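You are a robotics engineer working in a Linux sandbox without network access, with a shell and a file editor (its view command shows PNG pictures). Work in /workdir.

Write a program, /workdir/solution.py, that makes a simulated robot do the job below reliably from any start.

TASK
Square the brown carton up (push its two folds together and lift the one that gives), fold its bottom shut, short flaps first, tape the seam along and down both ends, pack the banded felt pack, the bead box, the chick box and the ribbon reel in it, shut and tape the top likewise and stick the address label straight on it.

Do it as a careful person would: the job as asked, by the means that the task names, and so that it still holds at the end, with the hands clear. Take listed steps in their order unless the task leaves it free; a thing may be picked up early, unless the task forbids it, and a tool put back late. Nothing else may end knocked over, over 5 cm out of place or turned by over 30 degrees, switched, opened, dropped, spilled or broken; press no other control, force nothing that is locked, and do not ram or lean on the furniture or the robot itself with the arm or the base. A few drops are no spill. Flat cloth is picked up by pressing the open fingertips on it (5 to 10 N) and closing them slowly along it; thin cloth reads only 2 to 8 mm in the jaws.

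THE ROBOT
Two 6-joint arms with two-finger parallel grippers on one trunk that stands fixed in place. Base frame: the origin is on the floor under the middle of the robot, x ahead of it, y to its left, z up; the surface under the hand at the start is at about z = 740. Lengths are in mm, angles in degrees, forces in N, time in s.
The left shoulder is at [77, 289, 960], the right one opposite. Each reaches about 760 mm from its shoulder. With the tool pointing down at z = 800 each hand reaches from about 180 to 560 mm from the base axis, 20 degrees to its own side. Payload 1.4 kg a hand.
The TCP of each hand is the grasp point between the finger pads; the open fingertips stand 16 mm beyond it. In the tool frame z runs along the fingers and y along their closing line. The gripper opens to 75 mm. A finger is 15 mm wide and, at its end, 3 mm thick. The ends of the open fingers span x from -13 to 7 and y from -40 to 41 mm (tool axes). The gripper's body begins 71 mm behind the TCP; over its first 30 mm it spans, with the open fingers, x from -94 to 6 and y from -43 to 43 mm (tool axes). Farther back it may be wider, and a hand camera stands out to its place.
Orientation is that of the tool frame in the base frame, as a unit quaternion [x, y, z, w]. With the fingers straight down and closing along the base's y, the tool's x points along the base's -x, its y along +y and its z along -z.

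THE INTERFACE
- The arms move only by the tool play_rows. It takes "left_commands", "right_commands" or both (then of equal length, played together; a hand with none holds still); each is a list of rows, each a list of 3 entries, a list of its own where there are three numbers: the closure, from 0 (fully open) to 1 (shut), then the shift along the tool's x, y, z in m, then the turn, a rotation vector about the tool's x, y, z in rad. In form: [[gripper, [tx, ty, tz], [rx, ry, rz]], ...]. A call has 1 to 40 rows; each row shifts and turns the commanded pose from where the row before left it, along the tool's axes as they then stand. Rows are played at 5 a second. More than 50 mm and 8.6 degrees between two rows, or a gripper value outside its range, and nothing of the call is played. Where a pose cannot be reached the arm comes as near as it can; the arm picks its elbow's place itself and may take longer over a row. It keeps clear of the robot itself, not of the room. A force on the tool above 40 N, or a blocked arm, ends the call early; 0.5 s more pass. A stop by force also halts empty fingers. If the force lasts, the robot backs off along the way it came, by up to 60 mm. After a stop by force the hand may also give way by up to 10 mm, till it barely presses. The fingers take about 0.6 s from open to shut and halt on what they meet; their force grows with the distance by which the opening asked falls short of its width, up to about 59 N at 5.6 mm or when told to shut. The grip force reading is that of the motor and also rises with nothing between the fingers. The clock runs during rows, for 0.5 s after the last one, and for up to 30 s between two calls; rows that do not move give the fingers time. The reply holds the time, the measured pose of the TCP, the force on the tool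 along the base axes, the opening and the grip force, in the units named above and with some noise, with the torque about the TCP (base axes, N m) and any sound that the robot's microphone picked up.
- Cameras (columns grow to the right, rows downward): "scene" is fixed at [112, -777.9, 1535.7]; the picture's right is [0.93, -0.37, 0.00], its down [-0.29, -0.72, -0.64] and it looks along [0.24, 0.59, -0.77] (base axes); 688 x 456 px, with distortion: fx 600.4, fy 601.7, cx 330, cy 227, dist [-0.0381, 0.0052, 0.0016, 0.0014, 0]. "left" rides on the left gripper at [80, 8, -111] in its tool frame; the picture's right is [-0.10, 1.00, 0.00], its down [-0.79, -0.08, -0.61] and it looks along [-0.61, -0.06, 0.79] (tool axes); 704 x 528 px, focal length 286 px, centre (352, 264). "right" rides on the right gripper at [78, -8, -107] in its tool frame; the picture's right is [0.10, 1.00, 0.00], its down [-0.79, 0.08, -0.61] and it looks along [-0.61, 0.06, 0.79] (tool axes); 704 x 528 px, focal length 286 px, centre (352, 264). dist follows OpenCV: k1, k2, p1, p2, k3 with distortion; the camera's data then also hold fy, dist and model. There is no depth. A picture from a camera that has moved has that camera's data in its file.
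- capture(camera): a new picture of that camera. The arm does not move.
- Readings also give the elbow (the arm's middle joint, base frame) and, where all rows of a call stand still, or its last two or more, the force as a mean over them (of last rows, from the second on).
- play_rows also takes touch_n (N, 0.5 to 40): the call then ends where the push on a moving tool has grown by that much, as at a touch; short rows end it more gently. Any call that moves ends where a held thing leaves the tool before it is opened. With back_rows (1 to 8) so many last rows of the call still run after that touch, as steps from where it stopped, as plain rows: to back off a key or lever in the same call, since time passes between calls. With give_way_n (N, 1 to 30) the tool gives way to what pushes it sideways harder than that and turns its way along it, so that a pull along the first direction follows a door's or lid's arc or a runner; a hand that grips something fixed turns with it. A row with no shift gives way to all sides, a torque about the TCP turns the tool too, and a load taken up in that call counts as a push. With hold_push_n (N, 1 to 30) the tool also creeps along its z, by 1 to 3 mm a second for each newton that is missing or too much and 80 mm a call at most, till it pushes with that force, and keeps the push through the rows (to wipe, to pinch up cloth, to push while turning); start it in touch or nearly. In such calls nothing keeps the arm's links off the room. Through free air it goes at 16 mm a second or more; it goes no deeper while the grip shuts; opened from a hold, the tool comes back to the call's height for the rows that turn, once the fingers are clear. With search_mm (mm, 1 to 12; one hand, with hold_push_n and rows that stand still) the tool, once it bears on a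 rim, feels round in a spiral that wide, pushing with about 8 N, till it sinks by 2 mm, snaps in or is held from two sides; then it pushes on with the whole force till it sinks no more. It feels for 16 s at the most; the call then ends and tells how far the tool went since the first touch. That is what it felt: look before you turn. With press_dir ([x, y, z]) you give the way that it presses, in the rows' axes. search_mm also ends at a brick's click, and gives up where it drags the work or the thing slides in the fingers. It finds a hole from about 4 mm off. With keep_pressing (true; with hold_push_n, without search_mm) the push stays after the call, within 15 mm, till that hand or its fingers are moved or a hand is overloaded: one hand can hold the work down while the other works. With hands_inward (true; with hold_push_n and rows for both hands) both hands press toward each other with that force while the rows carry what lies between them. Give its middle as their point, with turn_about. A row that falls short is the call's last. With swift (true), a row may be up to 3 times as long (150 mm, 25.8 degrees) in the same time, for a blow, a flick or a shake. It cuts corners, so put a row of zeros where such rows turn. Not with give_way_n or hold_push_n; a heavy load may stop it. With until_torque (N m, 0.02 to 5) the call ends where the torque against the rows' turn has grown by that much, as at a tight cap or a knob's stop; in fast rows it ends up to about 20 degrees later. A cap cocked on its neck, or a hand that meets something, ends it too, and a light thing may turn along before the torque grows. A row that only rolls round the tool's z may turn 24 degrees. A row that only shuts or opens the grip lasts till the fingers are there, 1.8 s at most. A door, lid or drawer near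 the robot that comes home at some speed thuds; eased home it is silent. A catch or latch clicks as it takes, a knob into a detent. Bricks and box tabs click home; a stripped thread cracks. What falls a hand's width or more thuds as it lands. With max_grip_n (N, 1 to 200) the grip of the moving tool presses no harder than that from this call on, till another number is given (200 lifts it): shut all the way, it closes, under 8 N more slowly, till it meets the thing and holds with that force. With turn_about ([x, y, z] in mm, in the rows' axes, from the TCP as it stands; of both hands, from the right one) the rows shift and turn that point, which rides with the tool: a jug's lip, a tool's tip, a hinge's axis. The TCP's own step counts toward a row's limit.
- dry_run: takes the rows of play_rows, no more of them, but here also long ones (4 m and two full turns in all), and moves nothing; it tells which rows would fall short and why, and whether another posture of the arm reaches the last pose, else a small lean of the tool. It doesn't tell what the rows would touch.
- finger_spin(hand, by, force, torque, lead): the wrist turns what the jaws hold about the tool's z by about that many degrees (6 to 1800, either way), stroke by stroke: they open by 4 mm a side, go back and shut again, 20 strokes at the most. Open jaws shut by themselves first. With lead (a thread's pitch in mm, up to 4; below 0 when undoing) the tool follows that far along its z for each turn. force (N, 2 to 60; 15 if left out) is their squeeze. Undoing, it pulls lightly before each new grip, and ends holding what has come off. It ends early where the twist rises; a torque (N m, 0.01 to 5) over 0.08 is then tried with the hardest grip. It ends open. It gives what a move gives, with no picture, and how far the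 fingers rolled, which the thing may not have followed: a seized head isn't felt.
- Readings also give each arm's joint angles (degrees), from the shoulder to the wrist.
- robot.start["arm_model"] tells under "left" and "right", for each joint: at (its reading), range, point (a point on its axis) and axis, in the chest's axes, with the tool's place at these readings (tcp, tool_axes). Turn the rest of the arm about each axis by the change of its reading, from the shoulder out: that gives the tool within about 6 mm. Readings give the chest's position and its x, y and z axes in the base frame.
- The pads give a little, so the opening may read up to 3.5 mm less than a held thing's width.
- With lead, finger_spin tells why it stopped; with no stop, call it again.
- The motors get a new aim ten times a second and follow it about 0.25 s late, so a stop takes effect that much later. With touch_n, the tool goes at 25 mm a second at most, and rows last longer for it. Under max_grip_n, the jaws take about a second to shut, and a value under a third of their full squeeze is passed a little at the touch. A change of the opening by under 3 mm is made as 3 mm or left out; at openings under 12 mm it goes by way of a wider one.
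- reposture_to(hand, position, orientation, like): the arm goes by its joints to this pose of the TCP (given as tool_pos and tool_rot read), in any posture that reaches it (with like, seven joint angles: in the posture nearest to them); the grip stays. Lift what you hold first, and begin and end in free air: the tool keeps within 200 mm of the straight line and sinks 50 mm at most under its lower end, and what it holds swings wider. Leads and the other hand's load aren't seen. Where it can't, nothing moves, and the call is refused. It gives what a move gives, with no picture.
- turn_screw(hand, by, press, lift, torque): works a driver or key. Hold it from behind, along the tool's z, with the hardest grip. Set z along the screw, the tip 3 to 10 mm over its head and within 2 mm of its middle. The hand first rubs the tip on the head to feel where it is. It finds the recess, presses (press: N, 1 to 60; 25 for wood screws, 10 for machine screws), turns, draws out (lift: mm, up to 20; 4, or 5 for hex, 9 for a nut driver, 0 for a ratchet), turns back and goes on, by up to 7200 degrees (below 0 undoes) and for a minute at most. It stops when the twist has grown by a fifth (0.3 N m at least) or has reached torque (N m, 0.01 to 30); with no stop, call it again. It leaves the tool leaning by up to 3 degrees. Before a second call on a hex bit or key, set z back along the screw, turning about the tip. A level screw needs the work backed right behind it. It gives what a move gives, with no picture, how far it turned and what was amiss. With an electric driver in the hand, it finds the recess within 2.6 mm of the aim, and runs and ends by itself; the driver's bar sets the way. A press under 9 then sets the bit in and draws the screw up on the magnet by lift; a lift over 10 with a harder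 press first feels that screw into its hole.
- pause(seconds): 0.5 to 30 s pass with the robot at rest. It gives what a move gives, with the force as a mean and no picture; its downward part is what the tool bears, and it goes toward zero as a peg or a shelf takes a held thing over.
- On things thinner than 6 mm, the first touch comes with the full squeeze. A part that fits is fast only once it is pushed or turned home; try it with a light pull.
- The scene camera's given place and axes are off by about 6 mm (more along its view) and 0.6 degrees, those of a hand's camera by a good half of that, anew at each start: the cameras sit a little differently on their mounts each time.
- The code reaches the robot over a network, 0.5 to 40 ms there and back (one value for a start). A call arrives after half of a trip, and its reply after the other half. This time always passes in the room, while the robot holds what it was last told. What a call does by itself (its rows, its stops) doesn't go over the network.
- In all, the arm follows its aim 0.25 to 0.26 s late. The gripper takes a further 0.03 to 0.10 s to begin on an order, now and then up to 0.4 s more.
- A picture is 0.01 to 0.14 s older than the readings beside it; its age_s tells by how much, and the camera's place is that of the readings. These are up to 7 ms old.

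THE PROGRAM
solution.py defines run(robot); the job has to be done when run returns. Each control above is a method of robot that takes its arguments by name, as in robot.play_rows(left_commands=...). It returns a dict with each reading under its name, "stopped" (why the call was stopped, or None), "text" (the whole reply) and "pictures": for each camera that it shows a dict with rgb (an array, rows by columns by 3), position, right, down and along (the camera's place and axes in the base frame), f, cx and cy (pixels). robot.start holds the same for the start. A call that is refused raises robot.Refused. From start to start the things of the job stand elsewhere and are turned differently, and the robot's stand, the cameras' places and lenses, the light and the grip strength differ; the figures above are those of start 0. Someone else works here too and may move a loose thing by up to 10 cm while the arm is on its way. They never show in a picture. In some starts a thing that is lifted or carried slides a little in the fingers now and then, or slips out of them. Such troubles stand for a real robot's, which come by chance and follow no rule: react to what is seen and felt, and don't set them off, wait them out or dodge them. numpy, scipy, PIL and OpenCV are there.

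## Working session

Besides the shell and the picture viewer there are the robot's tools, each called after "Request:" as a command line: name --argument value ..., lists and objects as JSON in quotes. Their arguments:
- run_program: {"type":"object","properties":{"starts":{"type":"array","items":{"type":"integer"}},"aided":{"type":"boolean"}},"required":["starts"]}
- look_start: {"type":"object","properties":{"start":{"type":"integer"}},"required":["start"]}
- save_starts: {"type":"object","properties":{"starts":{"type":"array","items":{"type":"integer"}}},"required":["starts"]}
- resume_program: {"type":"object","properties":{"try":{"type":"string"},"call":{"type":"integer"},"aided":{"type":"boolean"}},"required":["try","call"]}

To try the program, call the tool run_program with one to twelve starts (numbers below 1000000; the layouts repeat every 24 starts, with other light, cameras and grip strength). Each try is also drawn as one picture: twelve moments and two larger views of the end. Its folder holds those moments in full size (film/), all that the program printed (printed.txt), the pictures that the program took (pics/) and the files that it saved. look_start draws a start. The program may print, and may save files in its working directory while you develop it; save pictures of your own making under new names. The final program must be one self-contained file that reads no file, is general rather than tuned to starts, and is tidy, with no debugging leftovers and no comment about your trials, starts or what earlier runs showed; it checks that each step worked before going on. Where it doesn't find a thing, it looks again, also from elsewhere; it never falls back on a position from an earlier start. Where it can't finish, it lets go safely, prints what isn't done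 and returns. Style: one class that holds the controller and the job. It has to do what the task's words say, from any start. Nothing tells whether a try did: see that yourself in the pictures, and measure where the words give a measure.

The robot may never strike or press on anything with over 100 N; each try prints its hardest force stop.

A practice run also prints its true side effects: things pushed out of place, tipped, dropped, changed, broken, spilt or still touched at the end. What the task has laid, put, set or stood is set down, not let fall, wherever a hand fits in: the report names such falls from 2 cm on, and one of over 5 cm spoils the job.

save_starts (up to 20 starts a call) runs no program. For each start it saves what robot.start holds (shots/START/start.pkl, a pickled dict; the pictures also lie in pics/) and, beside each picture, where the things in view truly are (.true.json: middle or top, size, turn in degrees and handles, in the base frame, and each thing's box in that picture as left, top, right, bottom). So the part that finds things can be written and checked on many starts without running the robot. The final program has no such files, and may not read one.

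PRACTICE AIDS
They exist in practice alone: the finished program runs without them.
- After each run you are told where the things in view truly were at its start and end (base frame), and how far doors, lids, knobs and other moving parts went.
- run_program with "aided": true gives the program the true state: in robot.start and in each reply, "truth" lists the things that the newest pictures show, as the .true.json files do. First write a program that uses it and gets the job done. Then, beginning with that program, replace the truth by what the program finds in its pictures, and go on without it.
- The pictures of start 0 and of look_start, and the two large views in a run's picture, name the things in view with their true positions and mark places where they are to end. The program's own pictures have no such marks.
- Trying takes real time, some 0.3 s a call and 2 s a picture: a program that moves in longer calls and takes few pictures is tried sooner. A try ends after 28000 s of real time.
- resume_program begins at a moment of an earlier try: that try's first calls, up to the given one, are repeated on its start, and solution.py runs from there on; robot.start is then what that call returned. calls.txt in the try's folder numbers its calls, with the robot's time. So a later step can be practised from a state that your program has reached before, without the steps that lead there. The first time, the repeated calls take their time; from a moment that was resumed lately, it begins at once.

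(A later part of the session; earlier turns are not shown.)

```bash
cd /workdir; sed -n 1,215p src/30_control.py
```

```text
class Packer:
    """The controller of both arms, and the job."""

    def __init__(self, robot):
        self.robot = robot
        self.reading = robot.start
        self.random = np.random.default_rng(0)
        self.calibration = {hand: np.zeros(15) for hand in SIDE}
        self.error = dict(self.calibration)
        self.white, self.own, self.places = {}, dict.fromkeys(SIDE, False), {}
        self.box = self.bends = self.corner = self.work = self.gun_home = self.gun_in_hand = self.gun_sight = self.way_back = None
        self.last_seen, self.lost, self.attempt, self.cramped = (None, None), [], 0, False
        self.aim = {hand: self.angles(hand) for hand in SIDE}
        self.sag = {hand: np.zeros(6) for hand in SIDE}
        self.opening = {hand: STROKE for hand in SIDE}
        self.held = dict.fromkeys(SIDE)
        self.load = dict.fromkeys(SIDE, NO_LOAD)
        self.blocks = {"table": (vec(500, 0, TABLE - 100), np.eye(3), vec(900, 1200, 100)),
                       "beam": BEAM, "mast": (vec(-20, 0, 1200), np.eye(3), vec(45, 45, 340))}

    # ------------------------------------------------------------------ kinematics

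    def angles(self, hand):
        """The arm's joint angles as they read now."""
        axes = Rotation.from_quat(self.reading[hand + "_tool_rot"]).as_matrix()
        fine = inverse(hand, np.array(self.reading[hand + "_tool_pos"], float), axes)
        coarse = np.delete(np.array(self.reading[hand + "_joint angles"], float), 2)
        return fine if np.abs(fine - coarse).max() < 1 else coarse

    def pose(self, hand, q=None, point=(0, 0, 0)):
        """Where a point of the tool truly is, and the tool's axes, at these joint readings or now."""
        q = self.angles(hand) if q is None else q
        position, axes = forward(hand, q + offsets(q, self.error[hand]))[:2]
        return position + self.error[hand][6:9] + apply(axes, point), axes

    def solve(self, hand, place, axes, point=(0, 0, 0)):
        """Joint readings that bring a point of the tool to a place."""
        position = place - apply(axes, point) - self.error[hand][6:9]
        q = inverse(hand, position, np.broadcast_to(axes, position.shape + (3,)))
        return q - offsets(q - self.error[hand][:6], self.error[hand])

    def jacobian(self, hand, q, point):
        """The point's motion (m) for a radian of each joint, one joint a row."""
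        position, axes, (shoulder, elbow, wrist, neck), link = forward(hand, q + offsets(q, self.error[hand]))
        place, side, across = position + apply(axes, point), SIDE[hand], link[..., 1]
        joints = ((-side * Z, vec(60, 300 * side, 0)), (across, shoulder), (across, elbow), (across, wrist),
                  (-side * link[..., 0], neck), (-side * axes[..., 2], neck))
        return np.stack([np.cross(axis, place - origin) for axis, origin in joints], -2) / 1000

    def loaded(self, hand, q, force, point):
        """The aim at which the soft arm stands at q while the point pushes with the force."""
        return q + np.degrees(apply(self.jacobian(hand, q, point), force) / STIFFNESS)

    def push(self, hand, point):
        """The force with which a point of the tool pushes, from how far the joints have given way."""
        q = self.angles(hand)
        weight = 1 / vec(6, 6, 6, 1, 1, 1)
        torque = STIFFNESS * np.radians(self.aim[hand] - self.sag[hand] - q)
        return np.linalg.lstsq(weight[:, None] * self.jacobian(hand, q, point), weight * torque, rcond=None)[0]

    # ------------------------------------------------------------------ planning

    def balls(self, hand, q, opening=None):
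        """Centres and radii of the balls that fill the hand, its load and the arm."""
        position, axes, (shoulder, elbow, wrist, neck), link = forward(hand, q + offsets(q, self.error[hand]))
        local = np.vstack([hand_balls(self.opening[hand] if opening is None else opening), self.load[hand]])
        arm = [neck + link @ vec(-63, 0, 0), neck + link @ vec(-55, 0, -45), wrist]
        arm += [wrist + (elbow - wrist) * share for share in (0.2, 0.4, 0.6, 0.8, 1)]
        arm += [elbow + (shoulder - elbow) * share for share in (0.25, 0.5)]
        centres = np.concatenate([position[..., None, :] + local[:, :3] @ np.swapaxes(axes, -1, -2),
                                  np.stack(arm, -2)], -2)
        return centres + self.error[hand][6:9], np.r_[local[:, 3], 36, 32, 42, [38] * 5, 40, 40]

    def clearance(self, hand, q, blocks, opening=None, touching=False):
        """The least gap to the blocks and to the robot; if the fingertips touch, the load may, and less counts as much near them.

        The robot keeps its hands off its beam as if they were open.
        """
        centres, radii = self.balls(hand, q, opening)
        gaps = block_gaps(centres, blocks) - radii
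        if touching:
            behind = 16 - hand_balls(0)[:, 2]
            fingers = gaps[..., :len(behind)]
            fingers[...] = np.where(behind < 5, 25, fingers * np.maximum(50 / behind, 1))
            gaps[..., len(behind):-10] = 25
        elbow, middle = centres[..., -3:-2, :], centres[..., -1:, :]
        upper_arm = elbow + (middle - elbow) * vec(0.8, 1.2, 1.6, 2, 2)[:, None] - times((0, 0, 0, 0, 55), Z)
        tips = self.pose(hand, q[..., None, :], OPEN_TIPS)[0]
        other_shoulder = vec(60, -300 * SIDE[hand], 0) + times((905, 960, 1015), Z)
        return np.min([gaps.min(-1), block_gaps(tips, [BEAM]).min(-1) - 5,
                       ball_gaps((centres[..., :-8, :], radii[:-8]), (upper_arm, np.full(5, 55))),
                       ball_gaps((centres, radii), (other_shoulder, np.full(3, 85)))], 0)

    def arms_gap(self, hand, q, other_q, opening=None, other_opening=None):
        return ball_gaps(self.balls(hand, q, opening), self.balls(OTHER[hand], other_q, other_opening))

    def surroundings(self, *without):
        return [block for name, block in self.blocks.items() if not name.startswith(without)]

    def within_reach(self, *without):
        """The surroundings for a hand that has to go as far out as it can; what stands at the back leans away from it."""
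        centre, axes, half = self.blocks["back"]
        return self.surroundings("back", *without) + [(centre + 70 * X, axes, half)]

    def forget(self, *names):
        self.blocks = {name: block for name, block in self.blocks.items() if not name.startswith(names)}

    def plan(self, hand, knots, point, opening, beside=None, rigid=False, touching=False):
        """The best way through knots, each of which offers many poses for a point of the tool.

        A knot is a dict of place, axes, blocks and, if need be, force and dislike. A rigid way takes the same one
        of the poses at every knot. The other arm stands at beside, or goes through it knot by knot.
        """
        found = []
        for knot in knots:
            q = self.solve(hand, knot["place"], knot["axes"], point).reshape(-1, 6)
            room = np.minimum(margin(q), margin(self.loaded(hand, q, knot.get("force", 0 * Z), point)))
            found.append((q, np.where(room > 1.5, np.maximum(14 - room, 0) ** 2 / 25 + knot.get("dislike", 0), np.inf)))
        able = np.isfinite(sum(cost for _, cost in found)) if rigid else True
        total, trail = None, []
        for number, (knot, (q, cost)) in enumerate(zip(knots, found)):
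            index = np.flatnonzero(able & np.isfinite(cost))
            gap = self.clearance(hand, q[index], knot["blocks"], opening, touching)
            index, cost = index[gap > 0], (cost[index] + np.maximum(22 - gap, 0) ** 3 / 700)[gap > 0]
            if beside is not None:
                other = beside["q"][number] if isinstance(beside, dict) else beside
                gap = self.arms_gap(hand, q[index], other, opening, beside["opening"] if isinstance(beside, dict) else None)
                index, cost = index[gap > ARMS_APART], (cost + np.maximum(55 - gap, 0) ** 2 / 150)[gap > ARMS_APART]
            if not len(index):
                return None
            before = np.zeros(len(index), int)
            if total is not None:
                last, last_q = trail[-1][:2]
                a, b = q[index], last_q
                step = ((a * a).sum(1)[:, None] + (b * b).sum(1) - 2 * a @ b.T) / 300
                step = np.where(index[:, None] == last, step, np.inf if rigid else step + step ** 2 / 8 + 0.3) + total
                before, cost = step.argmin(1), cost + step.min(1)
            total = cost
            trail.append((index, q[index], before))
            if rigid:
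                able = np.isin(np.arange(len(q)), index)
        choice, indices, way = total.argmin(), [], []
        for index, q, before in trail[::-1]:
            indices, way, choice = [index[choice]] + indices, [q[choice]] + way, before[choice]
        force = np.array([knot.get("force", 0 * Z) for knot in knots])
        return dict(q=np.array(way), aims=self.loaded(hand, np.array(way), force, point), index=indices[0],
                    cost=total.min(), opening=opening)

    def plan_one(self, hand, what, knots, point, opening, **manner):
        way = self.plan(hand, knots, point, opening, self.angles(OTHER[hand]), **manner)
        if way is None:
            raise NoWay(f"the {hand} hand finds no way to {what}")
        return way

    def plan_both(self, what, tasks):
        """Ways for both hands that keep clear of each other; a task holds the arguments of plan."""
        pairs = []
        for hand in SIDE:
            first = self.plan(hand, **tasks[hand])
            second = first and self.plan(OTHER[hand], beside=first, **tasks[OTHER[hand]])
            if second:
                pairs.append({hand: first, OTHER[hand]: second})
        if not pairs:
            raise NoWay(f"the hands find no way to {what}")
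        return min(pairs, key=lambda pair: sum(way["cost"] for way in pair.values()))

    def route(self, hand, goal, other_q, blocks, opening):
        """Knots of a way through free air from where the arm is to the goal, or None."""

        def gaps(q):
            return np.minimum(self.clearance(hand, q, blocks, opening), self.arms_gap(hand, q, other_q, opening) - ARMS_APART + 15)

        def way_out(q):
            position, axes = self.pose(hand, q)
            ends = self.solve(hand, position + 55 * np.vstack([-axes[:, 2], Z, unit(self.random.normal(size=(60, 3)))]), axes)
            room = np.minimum(gaps(q + (ends - q) * vec(0.15, 0.3, 0.5, 1)[:, None, None]), 40).sum(0)
            return ends[np.argmax(np.where(margin(ends) > min(3, margin(q)), room, -np.inf))] if gaps(q) < 28 else q

        def rate(vias):
            knots = np.concatenate([np.broadcast_to(first, (len(vias), 1, 6)), vias, np.broadcast_to(last, (len(vias), 1, 6))], 1)
            legs = np.diff(knots, axis=1)
            gap = gaps(knots[:, :-1, None] + legs[:, :, None] * np.linspace(0, 1, 10, endpoint=False)[:, None])
            length = np.linalg.norm(legs * vec(2, 2, 1.5, 1, 1, 0.7), axis=-1)
            crowding = (np.maximum(35 - gap, 0) ** 2).mean(2) * (length + 3) / 150
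            return (length + crowding).sum(1) + 30 * np.maximum(least + 8 - gap.min((1, 2)), 0)

        start = self.angles(hand)
        if gaps(blend([start, goal], np.linspace(0, 1, 60))).min() > min(28, gaps(np.array([start, goal])).min() - 1):
            return np.array([goal])
        first, last = way_out(start), way_out(goal)
        least = min(10, gaps(np.array([first, last])).min() - 8)
        for attempt in range(6):
            vias = blend([first, last], vec(0.25, 0.5, 0.75))
            for spread in (22 + 8 * attempt, 20, 14, 14, 9, 9, 6, 6, 4):
                noise = self.random.normal(size=(32, 3, 6)) * 0.6 + self.random.normal(size=(32, 1, 6)) * 0.8
                noise *= self.random.random((32, 3, 1)) * (self.random.random((32, 1, 6)) < 0.7)
                trials = np.clip(np.vstack([[vias], vias + spread * noise]), LOWEST + 5, HIGHEST - 5)
                vias = trials[rate(trials).argmin()]
            knots = np.vstack([first, vias, last])
            if gaps(blend(knots, np.linspace(0, 4, 150))).min() > least:
                return np.vstack([knots, goal])
        return None

    # ------------------------------------------------------------------ moving

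    def call(self, name, **arguments):
        reply = getattr(self.robot, name)(**arguments)
        self.reading = {**self.reading, "heard": None, **reply}
        return reply

    def play(self, ways, openings=None, mm=10.0, deg=3.0, **manner):
        """Take the arms' aims through knots, knot by knot together; tells whether they got through."""
        for hand in ways:
            self.opening[hand] = (openings or {}).get(hand, self.opening[hand])
```

```bash
cd /workdir; cat tj.py; grep -l "robot's body" runs/1[0-3]*/log.txt | head -20; grep -c "robot's body" $(grep -l "robot's body" runs/1[0-3]*/log.txt) | head -20; sed -n 360,376p runs/132_start36/calls.txt | cut -c1-200
```

```text
"tj.py RUN START first last : right joints, aim-angles"
import sys; sys.path.insert(0,'/workdir')
from x3 import *
r,k,a,b=map(int,sys.argv[1:5])
for c in range(a,b+1):
    try: st=load_state(r,c,k)
    except Exception as e: continue
    g=Dev(None,None,at=1); g.__dict__.update(st); rd=g.reading
    print(c,'q',f0(g.angles('right')),'aim-q',f1(g.aim['right']-g.angles('right')),'F',f0(rd['right_force']),'M',f2(rd['right_moment']),rd.get('heard') or '',(rd.get('stopped') or '')[:30])
runs/132_start36/log.txt
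34
360 686.2 s play_rows
361 686.2 s capture
362 687.1 s play_rows
363 688.2 s play_rows
364 688.9 s play_rows
365 689.7 s play_rows
366 690.4 s reposture_to
367 691.2 s play_rows
368 692.0 s reposture_to
369 692.0 s capture
370 695.8 s play_rows
371 697.2 s play_rows
372 697.9 s play_rows
373 698.6 s reposture_to
374 699.4 s play_rows
375 700.2 s reposture_to
376 700.9 s play_rows
```

```bash
cd /workdir; sed -n 215,403p src/30_control.py; cat > /tmp/t10.py <<'E'
import sys; sys.path.insert(0,'/workdir')
from x3 import *
for c in list(range(363,380))+[390,392,394,399,416,420,423,428]:
    try: st=load_state(132,c,36)
    except Exception as e: continue
    g=Dev(None,None,at=1); g.__dict__.update(st); q=g.angles('right'); C,r=g.balls('right',q); 
    d=np.hypot(C[:,0],C[:,1])-r; i=d.argmin(); p,R=g.pose('right'); bg=block_gaps(C,[BEAM])-r; j=bg.argmin()
    print(c,'q',f0(q),'tcp',f0(p),'z',f2(R[:,2]),'x',f2(R[:,0]),'col',i-len(r),f0(C[i]),r[i],'beam',j-len(r),f0(C[j]),r[j],'%.0f'%bg[j],'tips %.0f'%block_gaps(g.pose('right',q[None],OPEN_TIPS)[0],[BEAM]).min(),'w',g.reading['right_grip_width'])
E
python3 /tmp/t10.py; grep -n "OPEN_TIPS" src/10*.py
```

```text
            self.opening[hand] = (openings or {}).get(hand, self.opening[hand])
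        knots = {hand: np.vstack([self.aim[hand], way]) for hand, way in ways.items()}
        count = max(len(way) for way in knots.values()) - 1
        fine = np.linspace(0, count, 24 * count + 1)
        effort = np.full(len(fine) - 1, 1e-4)
        for hand, way in knots.items():
            q = blend(way, fine * (len(way) - 1) / count)
            position, axes = forward(hand, q)[:2]
            effort = np.max([effort, np.linalg.norm(np.diff(position, axis=0), axis=1) / mm,
                             angle_between(axes[1:], axes[:-1]) / deg, np.abs(np.diff(q, axis=0)).max(1) / 10], 0)
        effort = np.r_[0, np.cumsum(effort)]
        steps = np.interp(np.linspace(0, effort[-1], int(np.ceil(effort[-1])) + 1), effort, fine)
        first = 0
        while first < len(steps) - 1:
            commands, ends = {}, {}
            for hand, way in knots.items():
                q = np.vstack([self.aim[hand], blend(way, steps[first + 1:first + 41] * (len(way) - 1) / count)])
                commands[hand + "_commands"], ends[hand] = self.rows(hand, q), q[-1]
            reading = self.call("play_rows", **commands, **manner)
            if not reading["stopped"] and not any("out of reach" in key for key in reading):
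                self.aim.update(ends)
                first += 40
                continue
            self.aim = {hand: self.angles(hand) for hand in SIDE}
            self.set_commands()
            slip = re.search(r"row (\d+) \((\w+) hand\): the held thing left", reading["stopped"] or "")
            if not slip or self.held.get(slip.group(2)):
                if slip:
                    name = self.lose(slip.group(2))
                    self.lost += [name] * (name in self.places)
                    raise Trouble(f"the {name} has slipped out of the fingers")
                return False
            first += int(slip.group(1)) - 1
        return True

    def rest(self, hand, q):
        """The aims at which an arm stands at these joint angles without pushing."""
        if self.held[hand] and self.held[hand][0] == "gun":
            point, held = self.gun_in_hand
            return within_ranges(self.loaded(hand, q, GUN_WEIGHT * Z, point + held @ GUN_MASS))
        return within_ranges(q + self.sag[hand])

    def set_commands(self):
        """Rows count from the commanded pose, which isn't known after a stop: command both arms to stay where they are."""
        for hand in SIDE:
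            aim = self.rest(hand, self.angles(hand))
            position, axes = forward(hand, aim)[:2]
            with suppress(self.robot.Refused):
                reading = self.call("reposture_to", hand=hand, position=position.tolist(), like=np.insert(aim, 2, 0).tolist(),
                                    orientation=Rotation.from_matrix(axes).as_quat().tolist())
                self.aim[hand] = self.angles(hand) if reading["stopped"] else aim

    def rows(self, hand, q):
        """Rows of play_rows that lead through these joint angles."""
        position, axes = forward(hand, q)[:2]
        back = np.swapaxes(axes[:-1], 1, 2)
        shifts = apply(back, np.diff(position, axis=0)) / 1000
        turns = Rotation.from_matrix(back @ axes[1:]).as_rotvec()
        closure = float(1 - self.opening[hand] / STROKE)
        return [[closure, s.tolist(), t.tolist()] for s, t in zip(shifts, turns)]

    def hold(self, hand, name, grip=None, load=NO_LOAD):
        """Note what a hand has taken; the grip is the thing's pose in the tool's frame, the load its balls."""
        self.held[hand], self.load[hand] = (name, grip), load
        self.forget(name)

    def lose(self, hand):
        """Note that a hand is empty again and tell what it held, which counts as being where it was till it has been seen."""
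        name, _ = self.held[hand] or (None, None)
        self.held[hand], self.load[hand] = None, NO_LOAD
        if name in self.places:
            self.note(name, self.places[name])
        return name

    def let_go(self, hand, opening):
        self.lose(hand)
        self.jaws(hand, opening, max_grip_n=200)

    def jaws(self, hand, opening, **manner):
        """Open or shut the jaws and tell how wide they stand."""
        self.opening[hand] = opening
        row = [float(1 - opening / STROKE), [0, 0, 0], [0, 0, 0]]
        return self.call("play_rows", **{hand + "_commands": [row] * 2}, **manner)[hand + "_grip_width"]

    def travel(self, goals, openings=None, blocks=None, mm=40.0, deg=7.5):
        """Take one arm or both through free air to new joint angles."""
        blocks = blocks or self.surroundings()
        openings = {hand: (openings or {}).get(hand, self.opening[hand]) for hand in goals}
        widest = {hand: max(openings[hand], self.opening[hand]) for hand in goals}
        for order in (list(goals), list(goals)[::-1])[:len(goals)]:
            places, ways = {hand: self.angles(hand) for hand in SIDE}, {}
            for hand in order:
                ways[hand] = self.route(hand, goals[hand], places[OTHER[hand]], blocks, widest[hand])
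                places[hand] = goals[hand]
            if all(way is not None for way in ways.values()):
                break
        else:
            raise NoWay("there is no free way for the arms")
        moves = [{hand: way} for hand, way in ways.items()]
        if len(ways) == 2:
            both = [blend(np.vstack([self.aim[hand], ways[hand]]), np.linspace(0, len(ways[hand]), 40)) for hand in SIDE]
            if self.arms_gap("left", *both, widest["left"], widest["right"]).min() > ARMS_APART:
                moves = [ways]
        for move in moves:
            if not self.play(move, openings, mm, deg):
                raise Trouble("an arm was stopped on its way")

    def lift_off(self, hand, shift):
        position, axes = self.pose(hand)
        self.play({hand: self.solve(hand, position + np.array([10 * Z, shift]), axes) + self.sag[hand]}, mm=15)

    def draw_back(self, hand):
        """Ease an arm and take it out of what it was at: back along its fingers, then up."""
        position, axes = self.pose(hand)
        way = self.solve(hand, position + np.vstack([0 * Z, 25 * (Z - axes[:, 2]) + times(range(0, 200, 25), Z)]), axes)
        clear = self.clearance(hand, way, self.surroundings()) > 25
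        last = np.argmax(np.r_[clear[:-1] | (margin(way[1:]) < 2), True])
        self.play({hand: self.rest(hand, way[:last + 1])}, mm=15)

    def park(self, *hands):
        goals = {hand: PARKED for hand in hands if np.abs(self.aim[hand] - PARKED).max() > 2}
        if goals:
            self.travel(goals)

    def arrive(self, ways, blocks=None):
        """Travel to the first knots of planned ways and learn how far the arms sag there."""
        self.travel({hand: way["q"][0] + self.sag[hand] for hand, way in ways.items()},
                    {hand: way["opening"] for hand, way in ways.items()}, blocks)
        for hand in ways:
            self.sag[hand] += 0.7 * (self.aim[hand] - self.angles(hand) - self.sag[hand])

    def best_hand(self, planner):
        """The cheaper of the two hands' ways."""
        ways = {hand: planner(hand) for hand in SIDE}
        hand = min(SIDE, key=lambda hand: ways[hand]["cost"] if ways[hand] else np.inf)
        return {hand: ways[hand]}

    def begin(self, name, planner):
        ways = planner()
        if not all(ways.values()):
            raise NoWay(f"the hands find no way to the {name}")
        self.park(*[hand for hand in SIDE if hand not in ways and not self.held[hand]])
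        self.arrive(ways)
        return ways

    def approach(self, name, planner):
        """Go to the start of ways to a thing and look at it from there; tells the ways for where it is then."""
        ways = self.begin(name, planner)
        for _ in range(4):
            before = self.corners(name)
            if not self.glance(name, ways):
                if "carton" in name:
                    raise Trouble("the carton isn't where it was")
                self.locate(name)
            elif name == "carton":
                return ways
            ways = self.begin(name, planner)
            if np.linalg.norm(self.corners(name) - before, axis=1).max() < 15:
                return ways
        raise Trouble(f"the {name} doesn't stay put")

    def settle(self, hand, q, mm=12.0, deg=4.0):
        """Go to joint angles and make up once for how far the arm falls short of them."""
        for _ in range(2):
            self.play({hand: [q + self.sag[hand]]}, mm=mm, deg=deg)
            self.sag[hand] = self.sag[hand] + 0.8 * (q - self.angles(hand))

    def follow(self, ways, knots, mm=8.0, deg=3.0, trim=None, opening=None):
        """Go through some knots of planned ways, with their forces."""
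        aims = {hand: within_ranges(way["aims"][list(knots)] + self.sag[hand] + (trim or {}).get(hand, 0)) for hand, way in ways.items()}
        if not self.play(aims, None if opening is None else dict.fromkeys(ways, opening), mm, deg):
            raise Trouble("an arm was stopped at its work")

    def track(self, ways, knots, trim=None, gain=0.8, most=14.0, within=np.inf, **manner):
        """Follow planned ways knot by knot, making up for forces that differ from the planned ones.

        A knot is tried up to three times, till the fingertips have come within some distance of it.
        """
        trim = trim or {hand: np.zeros(6) for hand in ways}
        for number in knots:
            for _ in range(3):
                self.follow(ways, [number], trim=trim, **manner)
                for hand, way in ways.items():
                    if np.linalg.norm(self.push(hand, TIP)) < most:
                        trim[hand] = trim[hand] + gain * (way["q"][number] - self.angles(hand))
                if all(np.linalg.norm(self.pose(hand, point=TIP)[0] - self.pose(hand, way["q"][number], TIP)[0]) < within
                       for hand, way in ways.items()):
                    break
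        return trim
363 q [65 39 90 52 89 2] tcp [220 44 820] z [-0.00 0.00 -1.00] x [-0.43 -0.90 -0.00] col -4 [164 -83 1147] 38.0 beam -29 [183 69 876] 13.5 4 tips 18 w 62.1
364 q [65 39 90 52 89 2] tcp [220 44 820] z [0.00 0.00 -1.00] x [-0.43 -0.90 -0.00] col -4 [164 -83 1147] 38.0 beam -29 [183 69 876] 13.5 4 tips 18 w 62.1
366 q [65 39 90 52 89 2] tcp [220 44 819] z [0.00 0.00 -1.00] x [-0.43 -0.90 -0.00] col -4 [164 -83 1147] 38.0 beam -29 [183 69 875] 13.5 4 tips 18 w 62.1
368 q [65 39 90 52 89 2] tcp [220 44 819] z [0.00 0.00 -1.00] x [-0.43 -0.90 -0.00] col -4 [164 -83 1147] 38.0 beam -29 [183 68 875] 13.5 4 tips 18 w 62.1
369 q [65 39 90 52 89 2] tcp [220 44 819] z [0.00 0.00 -1.00] x [-0.43 -0.90 -0.00] col -4 [164 -83 1147] 38.0 beam -29 [183 68 875] 13.5 4 tips 18 w 62.1
370 q [65 39 90 52 89 2] tcp [220 42 817] z [0.00 -0.00 -1.00] x [-0.43 -0.90 0.00] col -4 [164 -82 1146] 38.0 beam -19 [204 66 907] 22.0 28 tips 18 w 0.0
371 q [65 39 90 52 89 2] tcp [220 42 817] z [0.00 -0.00 -1.00] x [-0.43 -0.90 0.00] col -4 [164 -82 1146] 38.0 beam -29 [183 67 873] 13.5 4 tips 18 w 62.1
373 q [65 39 90 52 89 2] tcp [220 42 817] z [0.00 -0.00 -1.00] x [-0.43 -0.90 0.00] col -4 [164 -82 1146] 38.0 beam -29 [183 67 873] 13.5 4 tips 18 w 62.1
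375 q [65 39 90 52 89 2] tcp [220 42 817] z [0.00 -0.00 -1.00] x [-0.43 -0.90 0.00] col -4 [164 -82 1146] 38.0 beam -29 [183 67 873] 13.5 4 tips 18 w 62.1
376 q [65 39 90 52 89 2] tcp [220 42 817] z [0.00 -0.00 -1.00] x [-0.43 -0.90 0.00] col -4 [164 -82 1146] 38.0 beam -29 [183 67 873] 13.5 4 tips 18 w 62.1
378 q [65 39 90 52 89 2] tcp [220 42 817] z [0.00 -0.00 -1.00] x [-0.43 -0.90 0.00] col -4 [164 -82 1146] 38.0 beam -29 [183 67 873] 13.5 4 tips 18 w 62.1
379 q [65 39 90 52 89 2] tcp [220 42 817] z [0.00 -0.00 -1.00] x [-0.43 -0.90 0.00] col -4 [164 -82 1146] 38.0 beam -29 [183 67 873] 13.5 4 tips 18 w 62.1
```

```bash
cd /workdir; cat > /tmp/t11.py <<'E'
import sys; sys.path.insert(0,'/workdir')
from x3 import *
for k in map(int,sys.argv[1:]):
    g=Blind(k); g.say=lambda *a:None; go(g,0,1); s=''
    for n in GOODS:
        p=g.places[n]
        if p[0]<300:
            r=[]
            for m in (0,12,24):
                g.blocks['b2']=(BEAM[0]+m*X,*BEAM[1:])
                W={h:g.plan_pick(h,n,p,MOST_LEAN) for h in SIDE}; u=g.plan_pick('right',n,p,0)
                r.append('/'.join('%.0f'%w['cost'] if w else '-' for w in (*W.values(),u)))
            s+=' | '+n.split()[0]+f0(p)+' '+' '.join(r)
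    print(k,s,flush=True)
E
export OMP_NUM_THREADS=1; (python3 /tmp/t11.py 0 1 2 3 4 5 6 7 8 9 10 11 > /tmp/a.txt 2>&1 &) ; python3 /tmp/t11.py 12 13 14 15 16 17 18 19 20 21 22 23; sleep 3; cat /tmp/a.txt; cat src/85_label.py; grep -n -A14 "step 20" runs/132_start42/log.txt | cut -c1-160 | head -40
```

```text
Traceback (most recent call last):
  File "/tmp/t11.py", line 14, in <module>
    print(k,s,flush=True)
    ~~~~~^^^^^^^^^^^^^^^^
  File "/workdir/dev.py", line 7, in print
    def print(*a,**k): builtins.print(*a,**k,file=_log,flush=True)
                       ~~~~~~~~~~~~~~^^^^^^^^^^^^^^^^^^^^^^^^^^^^^
TypeError: print() got multiple values for keyword argument 'flush'

    # ------------------------------------------------------------------ the label

    def label_goal(self):
        """The label's middle on the carton and its axes; the end by which it is held lies to the left."""
        centre, axes = self.box
        return centre + axes @ LABEL_SPOT, axes @ turn(Z, -90)

    def lay_knots(self, grips, pitch):
        """Knots at which the drooping label's free end comes down on its place and the rest follows."""
        length, blocks = 2 * LABEL[1] - PINCH, self.surroundings("carton") + [whole_carton(self.box, (2, 2))]
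        steps = [(1, 45), (1, 6), (0.75, 0), (0.5, 0), (0.25, 0), (0, 0)]
        slopes = [7 + share * (pitch + DROOP - 7) for share, _ in steps]
        places = [times(LABEL[1] - length * cos(slope), Y) + times(length * sin(slope) + height, Z) for slope, (_, height) in zip(slopes, steps)]
        places += [places[-1] + step for step in (vec(0, -25, 6), vec(0, -60, 45))]
        return [{**label_knot(self.label_goal(), grips, pitch, place, blocks), "dislike": (pitch - 28) / 5} for place in places]

    def take_label(self):
        """The left hand pinches the end of the label that stands out of the feeder, and draws it off."""
        swivel, side, pitch, later = combinations(range(-40, 41, 10), (1, -1), (20, 25, 30, 35), (30, 38))
        grips, depth = turn(Z, swivel) @ frame(Y, times(side, X)), PINCH + 3 * min(self.attempt, 3)

        def planner():
            origin, axes = on_table(self.places["feeder"])
            knots = [label_knot((origin + axes @ LABEL_PLACE, axes), grips, pitch, (depth - LABEL[1]) * Y + times(height + 12 * sin(pitch), Z)
                                + apply(turn(X, -pitch), -back * Y), self.surroundings("feeder label"))
                     for back, height in ((70, 10), (25, 0), (0, 0), (30, 12), (85, 55))]
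            knots[0]["dislike"] = np.abs(swivel) / 10 + (pitch - 20) / 2 + 30 * (pitch > 30)
            return {"left": self.plan("left", knots + self.lay_knots(grips, later), TIP, 0, PARKED, rigid=True, touching=True)}

        ways = self.approach("feeder", lambda: {hand: way and {**way, "opening": STROKE} for hand, way in planner().items()})
        self.follow(ways, [1], opening=50)
        self.settle("left", ways["left"]["q"][2])
        self.jaws("left", 0)
        self.hold("left", "label", grips[ways["left"]["index"]][None], LABEL_BALLS)
        self.follow(ways, [3, 4])

    def plan_dabs(self, spots, opening, beside):
        """A way on which the right hand's two fingertips press the label on at these spots along it, one by one."""
        (centre, axes), blocks = self.label_goal(), self.surroundings("carton") + [whole_carton(self.box, (2, 2))]
        lean, side = combinations(range(-30, 31, 5), (1, -1))
        tool = axes @ turn(X, lean) @ frame(-Z, times(side, Y))
        steps = [(spots[0], 45, 0)] + [(along, *step) for along in spots for step in ((7, 0), (0, 6), (7, 0))] + [(spots[-1], 45, 0)]
        knots = [dict(place=centre + along * axes[:, 1] + times(height + 7.5 * np.abs(sin(lean)), Z), axes=tool, force=-force * Z,
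                      blocks=blocks, dislike=np.abs(lean) / 100) for along, height, force in steps]
        return self.plan("right", knots, TIP, opening, beside, rigid=True, touching=True)

    def dab(self, spots, opening, lift=True):
        way = self.plan_dabs(spots, opening, self.angles("left"))
        if way is None:
            raise NoWay("the right hand finds no way to press the label on")
        self.arrive({"right": way})
        self.follow({"right": way}, range(1, len(way["q"]) - (0 if lift else 2)))
        return way

    def stick_label(self):
        """Lay the label on the carton; the right hand holds it down while the left one lets go, and presses it all over."""
        (_, grip), pitch = self.held["left"], vec(30, 38)
        ways = self.approach("carton", lambda: {"left": self.plan(
            "left", self.lay_knots(grip, pitch), TIP, 0, PARKED, rigid=True, touching=True)})
        self.settle("left", ways["left"]["q"][1])
        self.follow(ways, range(2, 6), mm=5)
        self.lose("left")
        way = self.dab((50, 38, 26, 14), 22, lift=False)
        self.let_go("left", 14)
        self.follow(ways, [6, 7], mm=5)
        self.follow({"right": way}, [-2, -1])
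        self.park("left")
        self.dab((2, -10, -22, -34, -44, -52), 22)
        self.dab(np.linspace(-51, 51, 9), 58)

    def see_label(self):
        """The label's middle and turn on the carton's top, or None if it doesn't show there."""
        white = np.nanmax(np.nan_to_num(self.on_top(self.locate("carton")), nan=0.19), 0) < 0.2
        contours = cv2.findContours(np.uint8(white), cv2.RETR_EXTERNAL, cv2.CHAIN_APPROX_NONE)[0]
        contour = max(contours, key=cv2.contourArea, default=None)
        if contour is None or cv2.contourArea(contour) < LABEL[0] * LABEL[1] / 2:
            return None
        (across, along), _, angle = cv2.minAreaRect(contour)
        return vec(2 * along - 104, 2 * across - 74, (angle + 45) % 90 - 45)

    def label(self):
        if self.held["left"] or not self.attempt or self.see_label() is None:
            if not self.held["left"]:
                self.take_label()
            self.stick_label()
        else:
            self.dab(np.linspace(51, -51, 9), 40)
        place = self.see_label()
        if place is None:
            raise Trouble("the label doesn't show on the carton")
        if abs(place[2]) > 8:
            print(f"The label sits {abs(place[2]):.0f} degrees askew.")
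181:698 1311.0 == step 20 stick the label on cpu 6
182-707 1334.5 == step 21 take the hands away cpu 0Traceback (most recent call last):
  File "/tmp/t11.py", line 14, in <module>
    print(k,s,flush=True)
    ~~~~~^^^^^^^^^^^^^^^^
  File "/workdir/dev.py", line 7, in print
    def print(*a,**k): builtins.print(*a,**k,file=_log,flush=True)
                       ~~~~~~~~~~~~~~^^^^^^^^^^^^^^^^^^^^^^^^^^^^^
TypeError: print() got multiple values for keyword argument 'flush'
```

```bash
cd /workdir; sed -i 's/,flush=True//' /tmp/t11.py; export OMP_NUM_THREADS=1; (python3 /tmp/t11.py 0 1 2 3 4 5 6 7 8 9 10 11 > /tmp/a.txt 2>&1 &) ; python3 /tmp/t11.py 12 13 14 15 16 17 18 19 20 21 22 23; sleep 3; cat /tmp/a.txt; grep -n -A16 "step 19" runs/132_start42/log.txt | cut -c1-160 | head -40; cat tl.py; ls runs/132_start42/pics | tail -22 | tr '\n' ' '
```

```text
12  | bead[254 -114 112] 2/1/1 2/1/1 4/3/3 | chick[216 36 64] 14/12/20 20/20/- 30/31/-
13  | felt[248 102 108] 1/18/- 3/28/- 12/36/- | ribbon[271 268 8] 1/16/- 1/16/- 1/18/-
14 
15 
16 
17 
18  | bead[215 247 272] 25/40/- 28/46/- -/-/- | chick[259 52 45] 1/1/1 3/3/3 5/5/12
19 
20  | ribbon[285 150 -4] 1/0/0 1/1/1 1/4/6
21  | felt[287 88 168] 1/0/0 3/2/3 5/5/-
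22 
23 
0  | bead[233 41 174] 9/9/- 11/11/- 12/12/- | ribbon[185 201 5] 17/26/- 17/32/- -/-/-
1 
2 
3  | bead[193 180 184] 15/27/- 15/27/- 15/27/- | ribbon[251 -5 8] 1/1/1 4/4/4 15/15/20
4 
5 
6 
7 
8  | felt[277 216 165] 2/19/- 4/26/- 6/28/- | bead[237 64 119] 2/13/- 5/13/- 12/15/- | ribbon[291 -35 1] 0/1/1 0/1/1 0/1/1
9 
10  | felt[252 110 2] 7/7/- 8/10/- 11/16/-
11 
161:629 1144.7 == step 19 put the tape gun back cpu 1
162-632 1153.2    fit feeder 1 x1 0.95 [538 93 -104] d [-0 -0 0]
163-640 1166.2    fit carton 1 x1 0.86 [435 -103 0 -2 90 90 90 90 90 90 90 90] d [0 -1 0]
164-658 1225.0    fit carton 2 x1 0.93 [436 -103 -0 -3 90 90 90 90 90 90 90 90] d [1 -1 -0]
165-658 1225.0 BOX [440 -106 790] az141  bbf:90 btf:90 fbf:90 ftf:90 ltf:90 rtf:90 rw:88
166-658 1225.0 label seen None
167-658 1225.0 label true [-65 209 25] yaw -63 [815.0, 815.0] True
168-Trouble while trying to stick the label on: the label doesn't show on the carton.
169-666 1230.0    fit carton 2 x1 0.90 [438 -102 0 -3 90 90 90 90 90 90 90 90] d [1 1 0]
170-666 1230.0 BOX [440 -106 790] az141  bbf:90 btf:90 fbf:90 ftf:90 ltf:90 rtf:90 rw:88
171-669 1231.2    fit carton 2 x1 0.92 [437 -103 -0 -3 90 90 90 90 90 90 90 90] d [-1 -1 -0]
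172-669 1231.2 BOX [440 -106 790] az141  bbf:90 btf:90 fbf:90 ftf:90 ltf:90 rtf:90 rw:88
173-669 1231.2 label seen None
174-669 1231.2 label true [-65 209 25] yaw -63 [815.0, 815.0] True
175-672 1239.1    fit feeder 1 x1 0.91 [538 93 -104] d [0 -0 -0]
176-680 1251.8    fit carton 1 x1 0.95 [436 -103 0 -3 90 90 90 90 90 90 90 90] d [-0 -1 0]
177-698 1311.0    fit carton 2 x1 0.93 [436 -103 -0 -3 90 90 90 90 90 90 90 90] d [-1 -1 -0]
"tl.py RUN START a b : left tip in the true label's frame"
import sys; sys.path.insert(0,'/workdir')
from x3 import *
r,k,a,b=map(int,sys.argv[1:5])
for c in range(a,b+1):
    try: st=load_state(r,c,k)
    except Exception as e: continue
    g=Dev(None,None,at=1); g.__dict__.update(st); rd=g.reading
    o,B=on_table(g.places['feeder']); o=o+B@LABEL_PLACE; p,R=g.pose('left',None,TIP); t=g.T.get('address label')
    print(c,'%.0f'%rd['t'],f1(B.T@(p-o)),'z',f2(B.T@R[:,2]),'y',f2(B.T@R[:,1]),'F',f1(B.T@g.push('left',TIP)),'w%.1f g%.0f'%(rd['left_grip_width'],rd['left_grip_force']),f1(g.error['left'][:9]-g.calibration['left'][:9]) if c==a else '',t['centre'],t['yaw'],rd.get('heard') or '')
718_left.json 718_left.png 719_right.json 719_right.png 721_left.json 721_left.png 722_right.json 722_right.png 725_left.json 725_left.png 733_left.json 733_left.png 751_left.json 751_left.png 752_right.json 752_right.png 755_right.json 755_right.png 758_left.json 758_left.png 760_left.json 760_left.png 
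```

```bash
cd /workdir; python3 - <<'E'
from ed import *
sub(80,'''        knots = [dict(place=place + times(height, unit(Z - tool[:, :, 2])), axes=tool, blocks=self.surroundings(name),
''','''        blocks = self.surroundings(name) + [(BEAM[0] + min(12 + 4 * self.attempt, 20) * X, *BEAM[1:])]
        knots = [dict(place=place + times(height, unit(Z - tool[:, :, 2])), axes=tool, blocks=blocks,
''')
E
python3 tl.py 132 42 631 641; python3 tl.py 132 42 671 679; python3 tl.py 132 43 564 574; python3 tl.py 127 31 590 625 | head -0; grep -n "label true" runs/127_start31/log.txt; grep -n "LABEL_PLACE\|^LABEL" src/2*.py | head; cat vw.py
```

```text
631 1153 [3.7 -99.9 51.9] z [0.01 0.87 -0.50] y [-0.01 0.50 0.87] F [0.2 -3.4 2.3] w74.4 g0 [0.0 0.0 0.0 0.0 0.0 0.0 0.0 0.0 0.0] [516.0, 98.0, 815.0] -104.0 
632 1153 [3.7 -99.9 51.9] z [0.01 0.87 -0.50] y [-0.01 0.50 0.87] F [0.1 -1.0 0.7] w74.4 g0  [516.0, 98.0, 815.0] -104.0 
633 1154 [0.8 -102.7 49.3] z [0.00 0.86 -0.51] y [0.00 0.51 0.86] F [0.3 -2.3 1.6] w74.4 g0  [516.0, 98.0, 815.0] -104.0 
634 1156 [1.4 -66.5 17.7] z [-0.00 0.87 -0.50] y [0.00 0.50 0.87] F [-0.3 2.4 -1.4] w50.4 g0  [516.0, 98.0, 815.0] -104.0 
635 1157 [1.1 -44.2 4.8] z [-0.00 0.87 -0.50] y [0.00 0.50 0.87] F [-0.1 1.0 -0.5] w50.4 g0  [516.0, 98.0, 815.0] -104.0 
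636 1158 [0.2 -41.9 5.7] z [-0.00 0.87 -0.50] y [0.00 0.50 0.87] F [0.3 -1.3 0.7] w50.4 g0  [516.0, 98.0, 815.0] -104.0 
637 1160 [0.3 -39.9 13.2] z [-0.00 0.88 -0.48] y [-0.01 0.48 0.88] F [-0.3 2.0 -2.1] w0.0 g44  [521.0, 97.0, 815.0] -102.0 
638 1163 [0.8 -115.5 104.0] z [0.00 0.87 -0.50] y [0.00 0.50 0.87] F [0.2 -1.0 0.3] w0.0 g44  [521.0, 97.0, 815.0] -102.0 
639 1166 [229.5 -49.6 142.9] z [0.35 0.80 -0.49] y [0.20 0.45 0.87] F [0.7 1.1 -1.0] w0.0 g44  [521.0, 97.0, 815.0] -102.0 
640 1166 [229.5 -49.6 142.9] z [0.35 0.80 -0.49] y [0.20 0.45 0.87] F [0.2 0.3 -0.3] w0.0 g44  [521.0, 97.0, 815.0] -102.0 
641 1168 [235.1 -49.4 103.9] z [0.36 0.79 -0.50] y [0.20 0.45 0.87] F [0.0 0.1 -0.2] w0.0 g44  [521.0, 97.0, 815.0] -102.0 
671 1239 [0.5 -99.8 49.1] z [0.17 0.85 -0.49] y [-0.01 0.50 0.86] F [0.1 -3.2 1.9] w74.9 g0 [0.0 0.0 0.0 0.0 0.0 0.0 0.0 0.0 0.0] [521.0, 97.0, 815.0] -102.0 
672 1239 [0.5 -99.8 49.1] z [0.17 0.85 -0.49] y [-0.01 0.50 0.86] F [0.0 -1.0 0.6] w74.9 g0  [521.0, 97.0, 815.0] -102.0 
673 1240 [0.1 -100.7 50.5] z [0.17 0.85 -0.49] y [-0.00 0.50 0.87] F [-0.0 -0.3 0.3] w74.9 g0  [521.0, 97.0, 815.0] -102.0 
674 1242 [-0.3 -64.7 20.6] z [0.17 0.85 -0.49] y [0.01 0.50 0.87] F [-0.1 6.3 -3.4] w49.9 g0  [521.0, 97.0, 815.0] -102.0 
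675 1243 [-0.5 -43.0 7.0] z [0.17 0.85 -0.50] y [0.01 0.50 0.86] F [-0.2 5.1 -2.9] w49.9 g0  [521.0, 97.0, 815.0] -102.0 
676 1244 [0.5 -39.5 5.8] z [0.17 0.85 -0.49] y [0.00 0.50 0.87] F [-0.0 -0.9 0.3] w49.9 g0  [521.0, 97.0, 815.0] -102.0 
677 1245 [1.0 -35.7 11.2] z [0.17 0.87 -0.46] y [-0.01 0.47 0.88] F [0.0 -1.1 -0.7] w0.0 g53  [524.0, 96.0, 824.0] -103.0 
678 1249 [-0.5 -110.2 104.3] z [0.18 0.86 -0.48] y [0.00 0.49 0.87] F [-0.1 -7.0 3.1] w0.0 g53  [443.0, 118.0, 891.0] -103.0 
679 1252 [228.4 -46.3 143.4] z [0.51 0.71 -0.48] y [0.19 0.45 0.87] F [0.5 0.8 -1.0] w0.0 g53  [442.0, -135.0, 932.0] -127.0 
564 1002 [-190.7 -341.9 225.7] z [-0.24 0.47 -0.85] y [-0.89 -0.46 -0.00] F [-0.4 -0.3 0.0] w74.9 g0 [0.0 0.0 0.0 0.0 0.0 0.0 0.0 0.0 0.0] [669.0, 175.0, 815.0] -98.0 
565 1006 [-2.4 -103.3 47.3] z [0.01 0.90 -0.43] y [-0.01 0.43 0.90] F [0.4 -3.5 2.2] w74.9 g0  [669.0, 175.0, 815.0] -98.0 
566 1006 [-2.4 -103.3 47.3] z [0.01 0.90 -0.43] y [-0.01 0.43 0.90] F [0.1 -1.0 0.6] w74.9 g0  [669.0, 175.0, 815.0] -98.0 
567 1007 [0.2 -105.7 44.7] z [-0.00 0.91 -0.42] y [-0.00 0.42 0.91] F [0.3 -0.6 0.3] w74.9 g0  [669.0, 175.0, 815.0] -98.0 
568 1009 [4.2 -67.1 12.9] z [0.00 0.90 -0.43] y [-0.00 0.43 0.90] F [-0.4 1.6 -0.7] w49.9 g0  [669.0, 175.0, 815.0] -98.0 
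569 1010 [2.9 -43.7 4.3] z [0.00 0.91 -0.42] y [0.00 0.42 0.91] F [-0.3 1.4 -0.8] w49.9 g0  [669.0, 175.0, 815.0] -98.0 
570 1010 [0.5 -42.1 3.8] z [0.00 0.91 -0.42] y [0.00 0.42 0.91] F [0.3 -1.9 0.8] w49.9 g0  [669.0, 175.0, 815.0] -98.0 
571 1012 [0.5 -40.8 7.1] z [-0.00 0.91 -0.41] y [-0.00 0.41 0.91] F [0.1 0.0 -0.3] w0.2 g58  [670.0, 175.0, 823.0] -98.0 
572 1016 [-2.1 -117.6 92.4] z [0.00 0.91 -0.42] y [0.00 0.42 0.91] F [1.1 -6.5 2.6] w0.2 g58  [587.0, 192.0, 883.0] -98.0 
573 1019 [324.0 -206.7 138.6] z [0.49 0.72 -0.50] y [0.28 0.41 0.87] F [-2.1 -4.0 1.7] w0.2 g58  [441.0, -138.0, 927.0] -132.0 
574 1019 [324.0 -206.7 138.6] z [0.49 0.72 -0.50] y [0.28 0.41 0.87] F [-0.6 -1.2 0.5] w0.2 g58  [441.0, -138.0, 927.0] -132.0 
144:610 1120.8 label true [61 250 25] yaw -56 [815.0, 815.0] True
151:621 1126.8 label true [61 250 25] yaw -56 [815.0, 815.0] True
157:650 1202.8 label true [6 -22 50] yaw -94 [840.0, 841.0] True
src/27_goods.py:26:LABEL_BALLS = np.array([(x, y, z, 22) for x in (-25, 25) for y, z in ((0, 40), (-12, 95), (12, 95))], float)
src/28_sight.py:6:FEEDER, LABEL, LABEL_PLACE = vec(59.5, 54.2, 35.6), vec(38, 57, 0.1), vec(0, -30, 75)
src/28_sight.py:118:        return {name: (origin + FEEDER[2] * Z, axes, FEEDER), "feeder label": (origin + axes @ LABEL_PLACE, axes, LABEL)}
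"vw.py RUN START call call ... : sheet of views with the present models drawn"
import sys; sys.path.insert(0,'/workdir')
from per import *
d=glob.glob('/workdir/runs/%03d_start%s'%(int(sys.argv[1]),sys.argv[2]))[0]; I=[]
for c in sys.argv[3:]:
    c,*names=c.split(':'); c=int(c)
    D=pickle.load(open(d+'/v%03d.pkl'%c,'rb')); k=min(int(os.path.basename(f)[:-3]) for f in glob.glob(d+'/state/*.pk') if int(os.path.basename(f)[:-3])>=c+bool(names)*2 or f==max(glob.glob(d+'/state/*.pk'),key=lambda f:int(os.path.basename(f)[:-3])))
    g=Dev(None,None,at=1); g.__dict__.update(pickle.load(open(d+'/state/%d.pk'%k,'rb'))); v=View(D['hand'],D['q'],D['pic'],g.white[D['hand']])
    M={n.replace('_',' '):g.model(n.replace('_',' ')) for n in names}; im=draw(g,v,M,{n:(m['guess'],) for n,m in M.items()}); cv2.putText(im,str(c),(5,25),0,.8,(0,255,255),2); I.append(im)
sheet(I,min(len(I),3),scale=1 if len(I)<3 else .75)Traceback (most recent call last):
  File "/workdir/tl.py", line 10, in <module>
    print(c,'%.0f'%rd['t'],f1(B.T@(p-o)),'z',f2(B.T@R[:,2]),'y',f2(B.T@R[:,1]),'F',f1(B.T@g.push('left',TIP)),'w%.1f g%.0f'%(rd['left_grip_width'],rd['left_grip_force']),f1(g.error['left'][:9]-g.calibration['left'][:9]) if c==a else '',t['centre'],t['yaw'],rd.get('heard') or '')
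    ~~~~~^^^^^^^^^^^^^^^^^^^^^^^^^^^^^^^^^^^^^^^^^^^^^^^^^^^^^^^^^^^^^^^^^^^^^^^^^^^^^^^^^^^^^^^^^^^^^^^^^^^^^^^^^^^^^^^^^^^^^^^^^^^^^^^^^^^^^^^^^^^^^^^^^^^^^^^^^^^^^^^^^^^^^^^^^^^^^^^^^^^^^^^^^^^^^^^^^^^^^^^^^^^^^^^^^^^^^^^^^^^^^^^^^^^^^^^^^^^^^^^^^^^^^^^^^^^^^^^^^^^^^^^^^^^^^^
  File "/workdir/dev.py", line 7, in print
    def print(*a,**k): builtins.print(*a,**k,file=_log,flush=True)
                       ~~~~~~~~~~~~~~^^^^^^^^^^^^^^^^^^^^^^^^^^^^^
BrokenPipeError: [Errno 32] Broken pipe
Exception ignored on flushing sys.stdout:
BrokenPipeError: [Errno 32] Broken pipe
```

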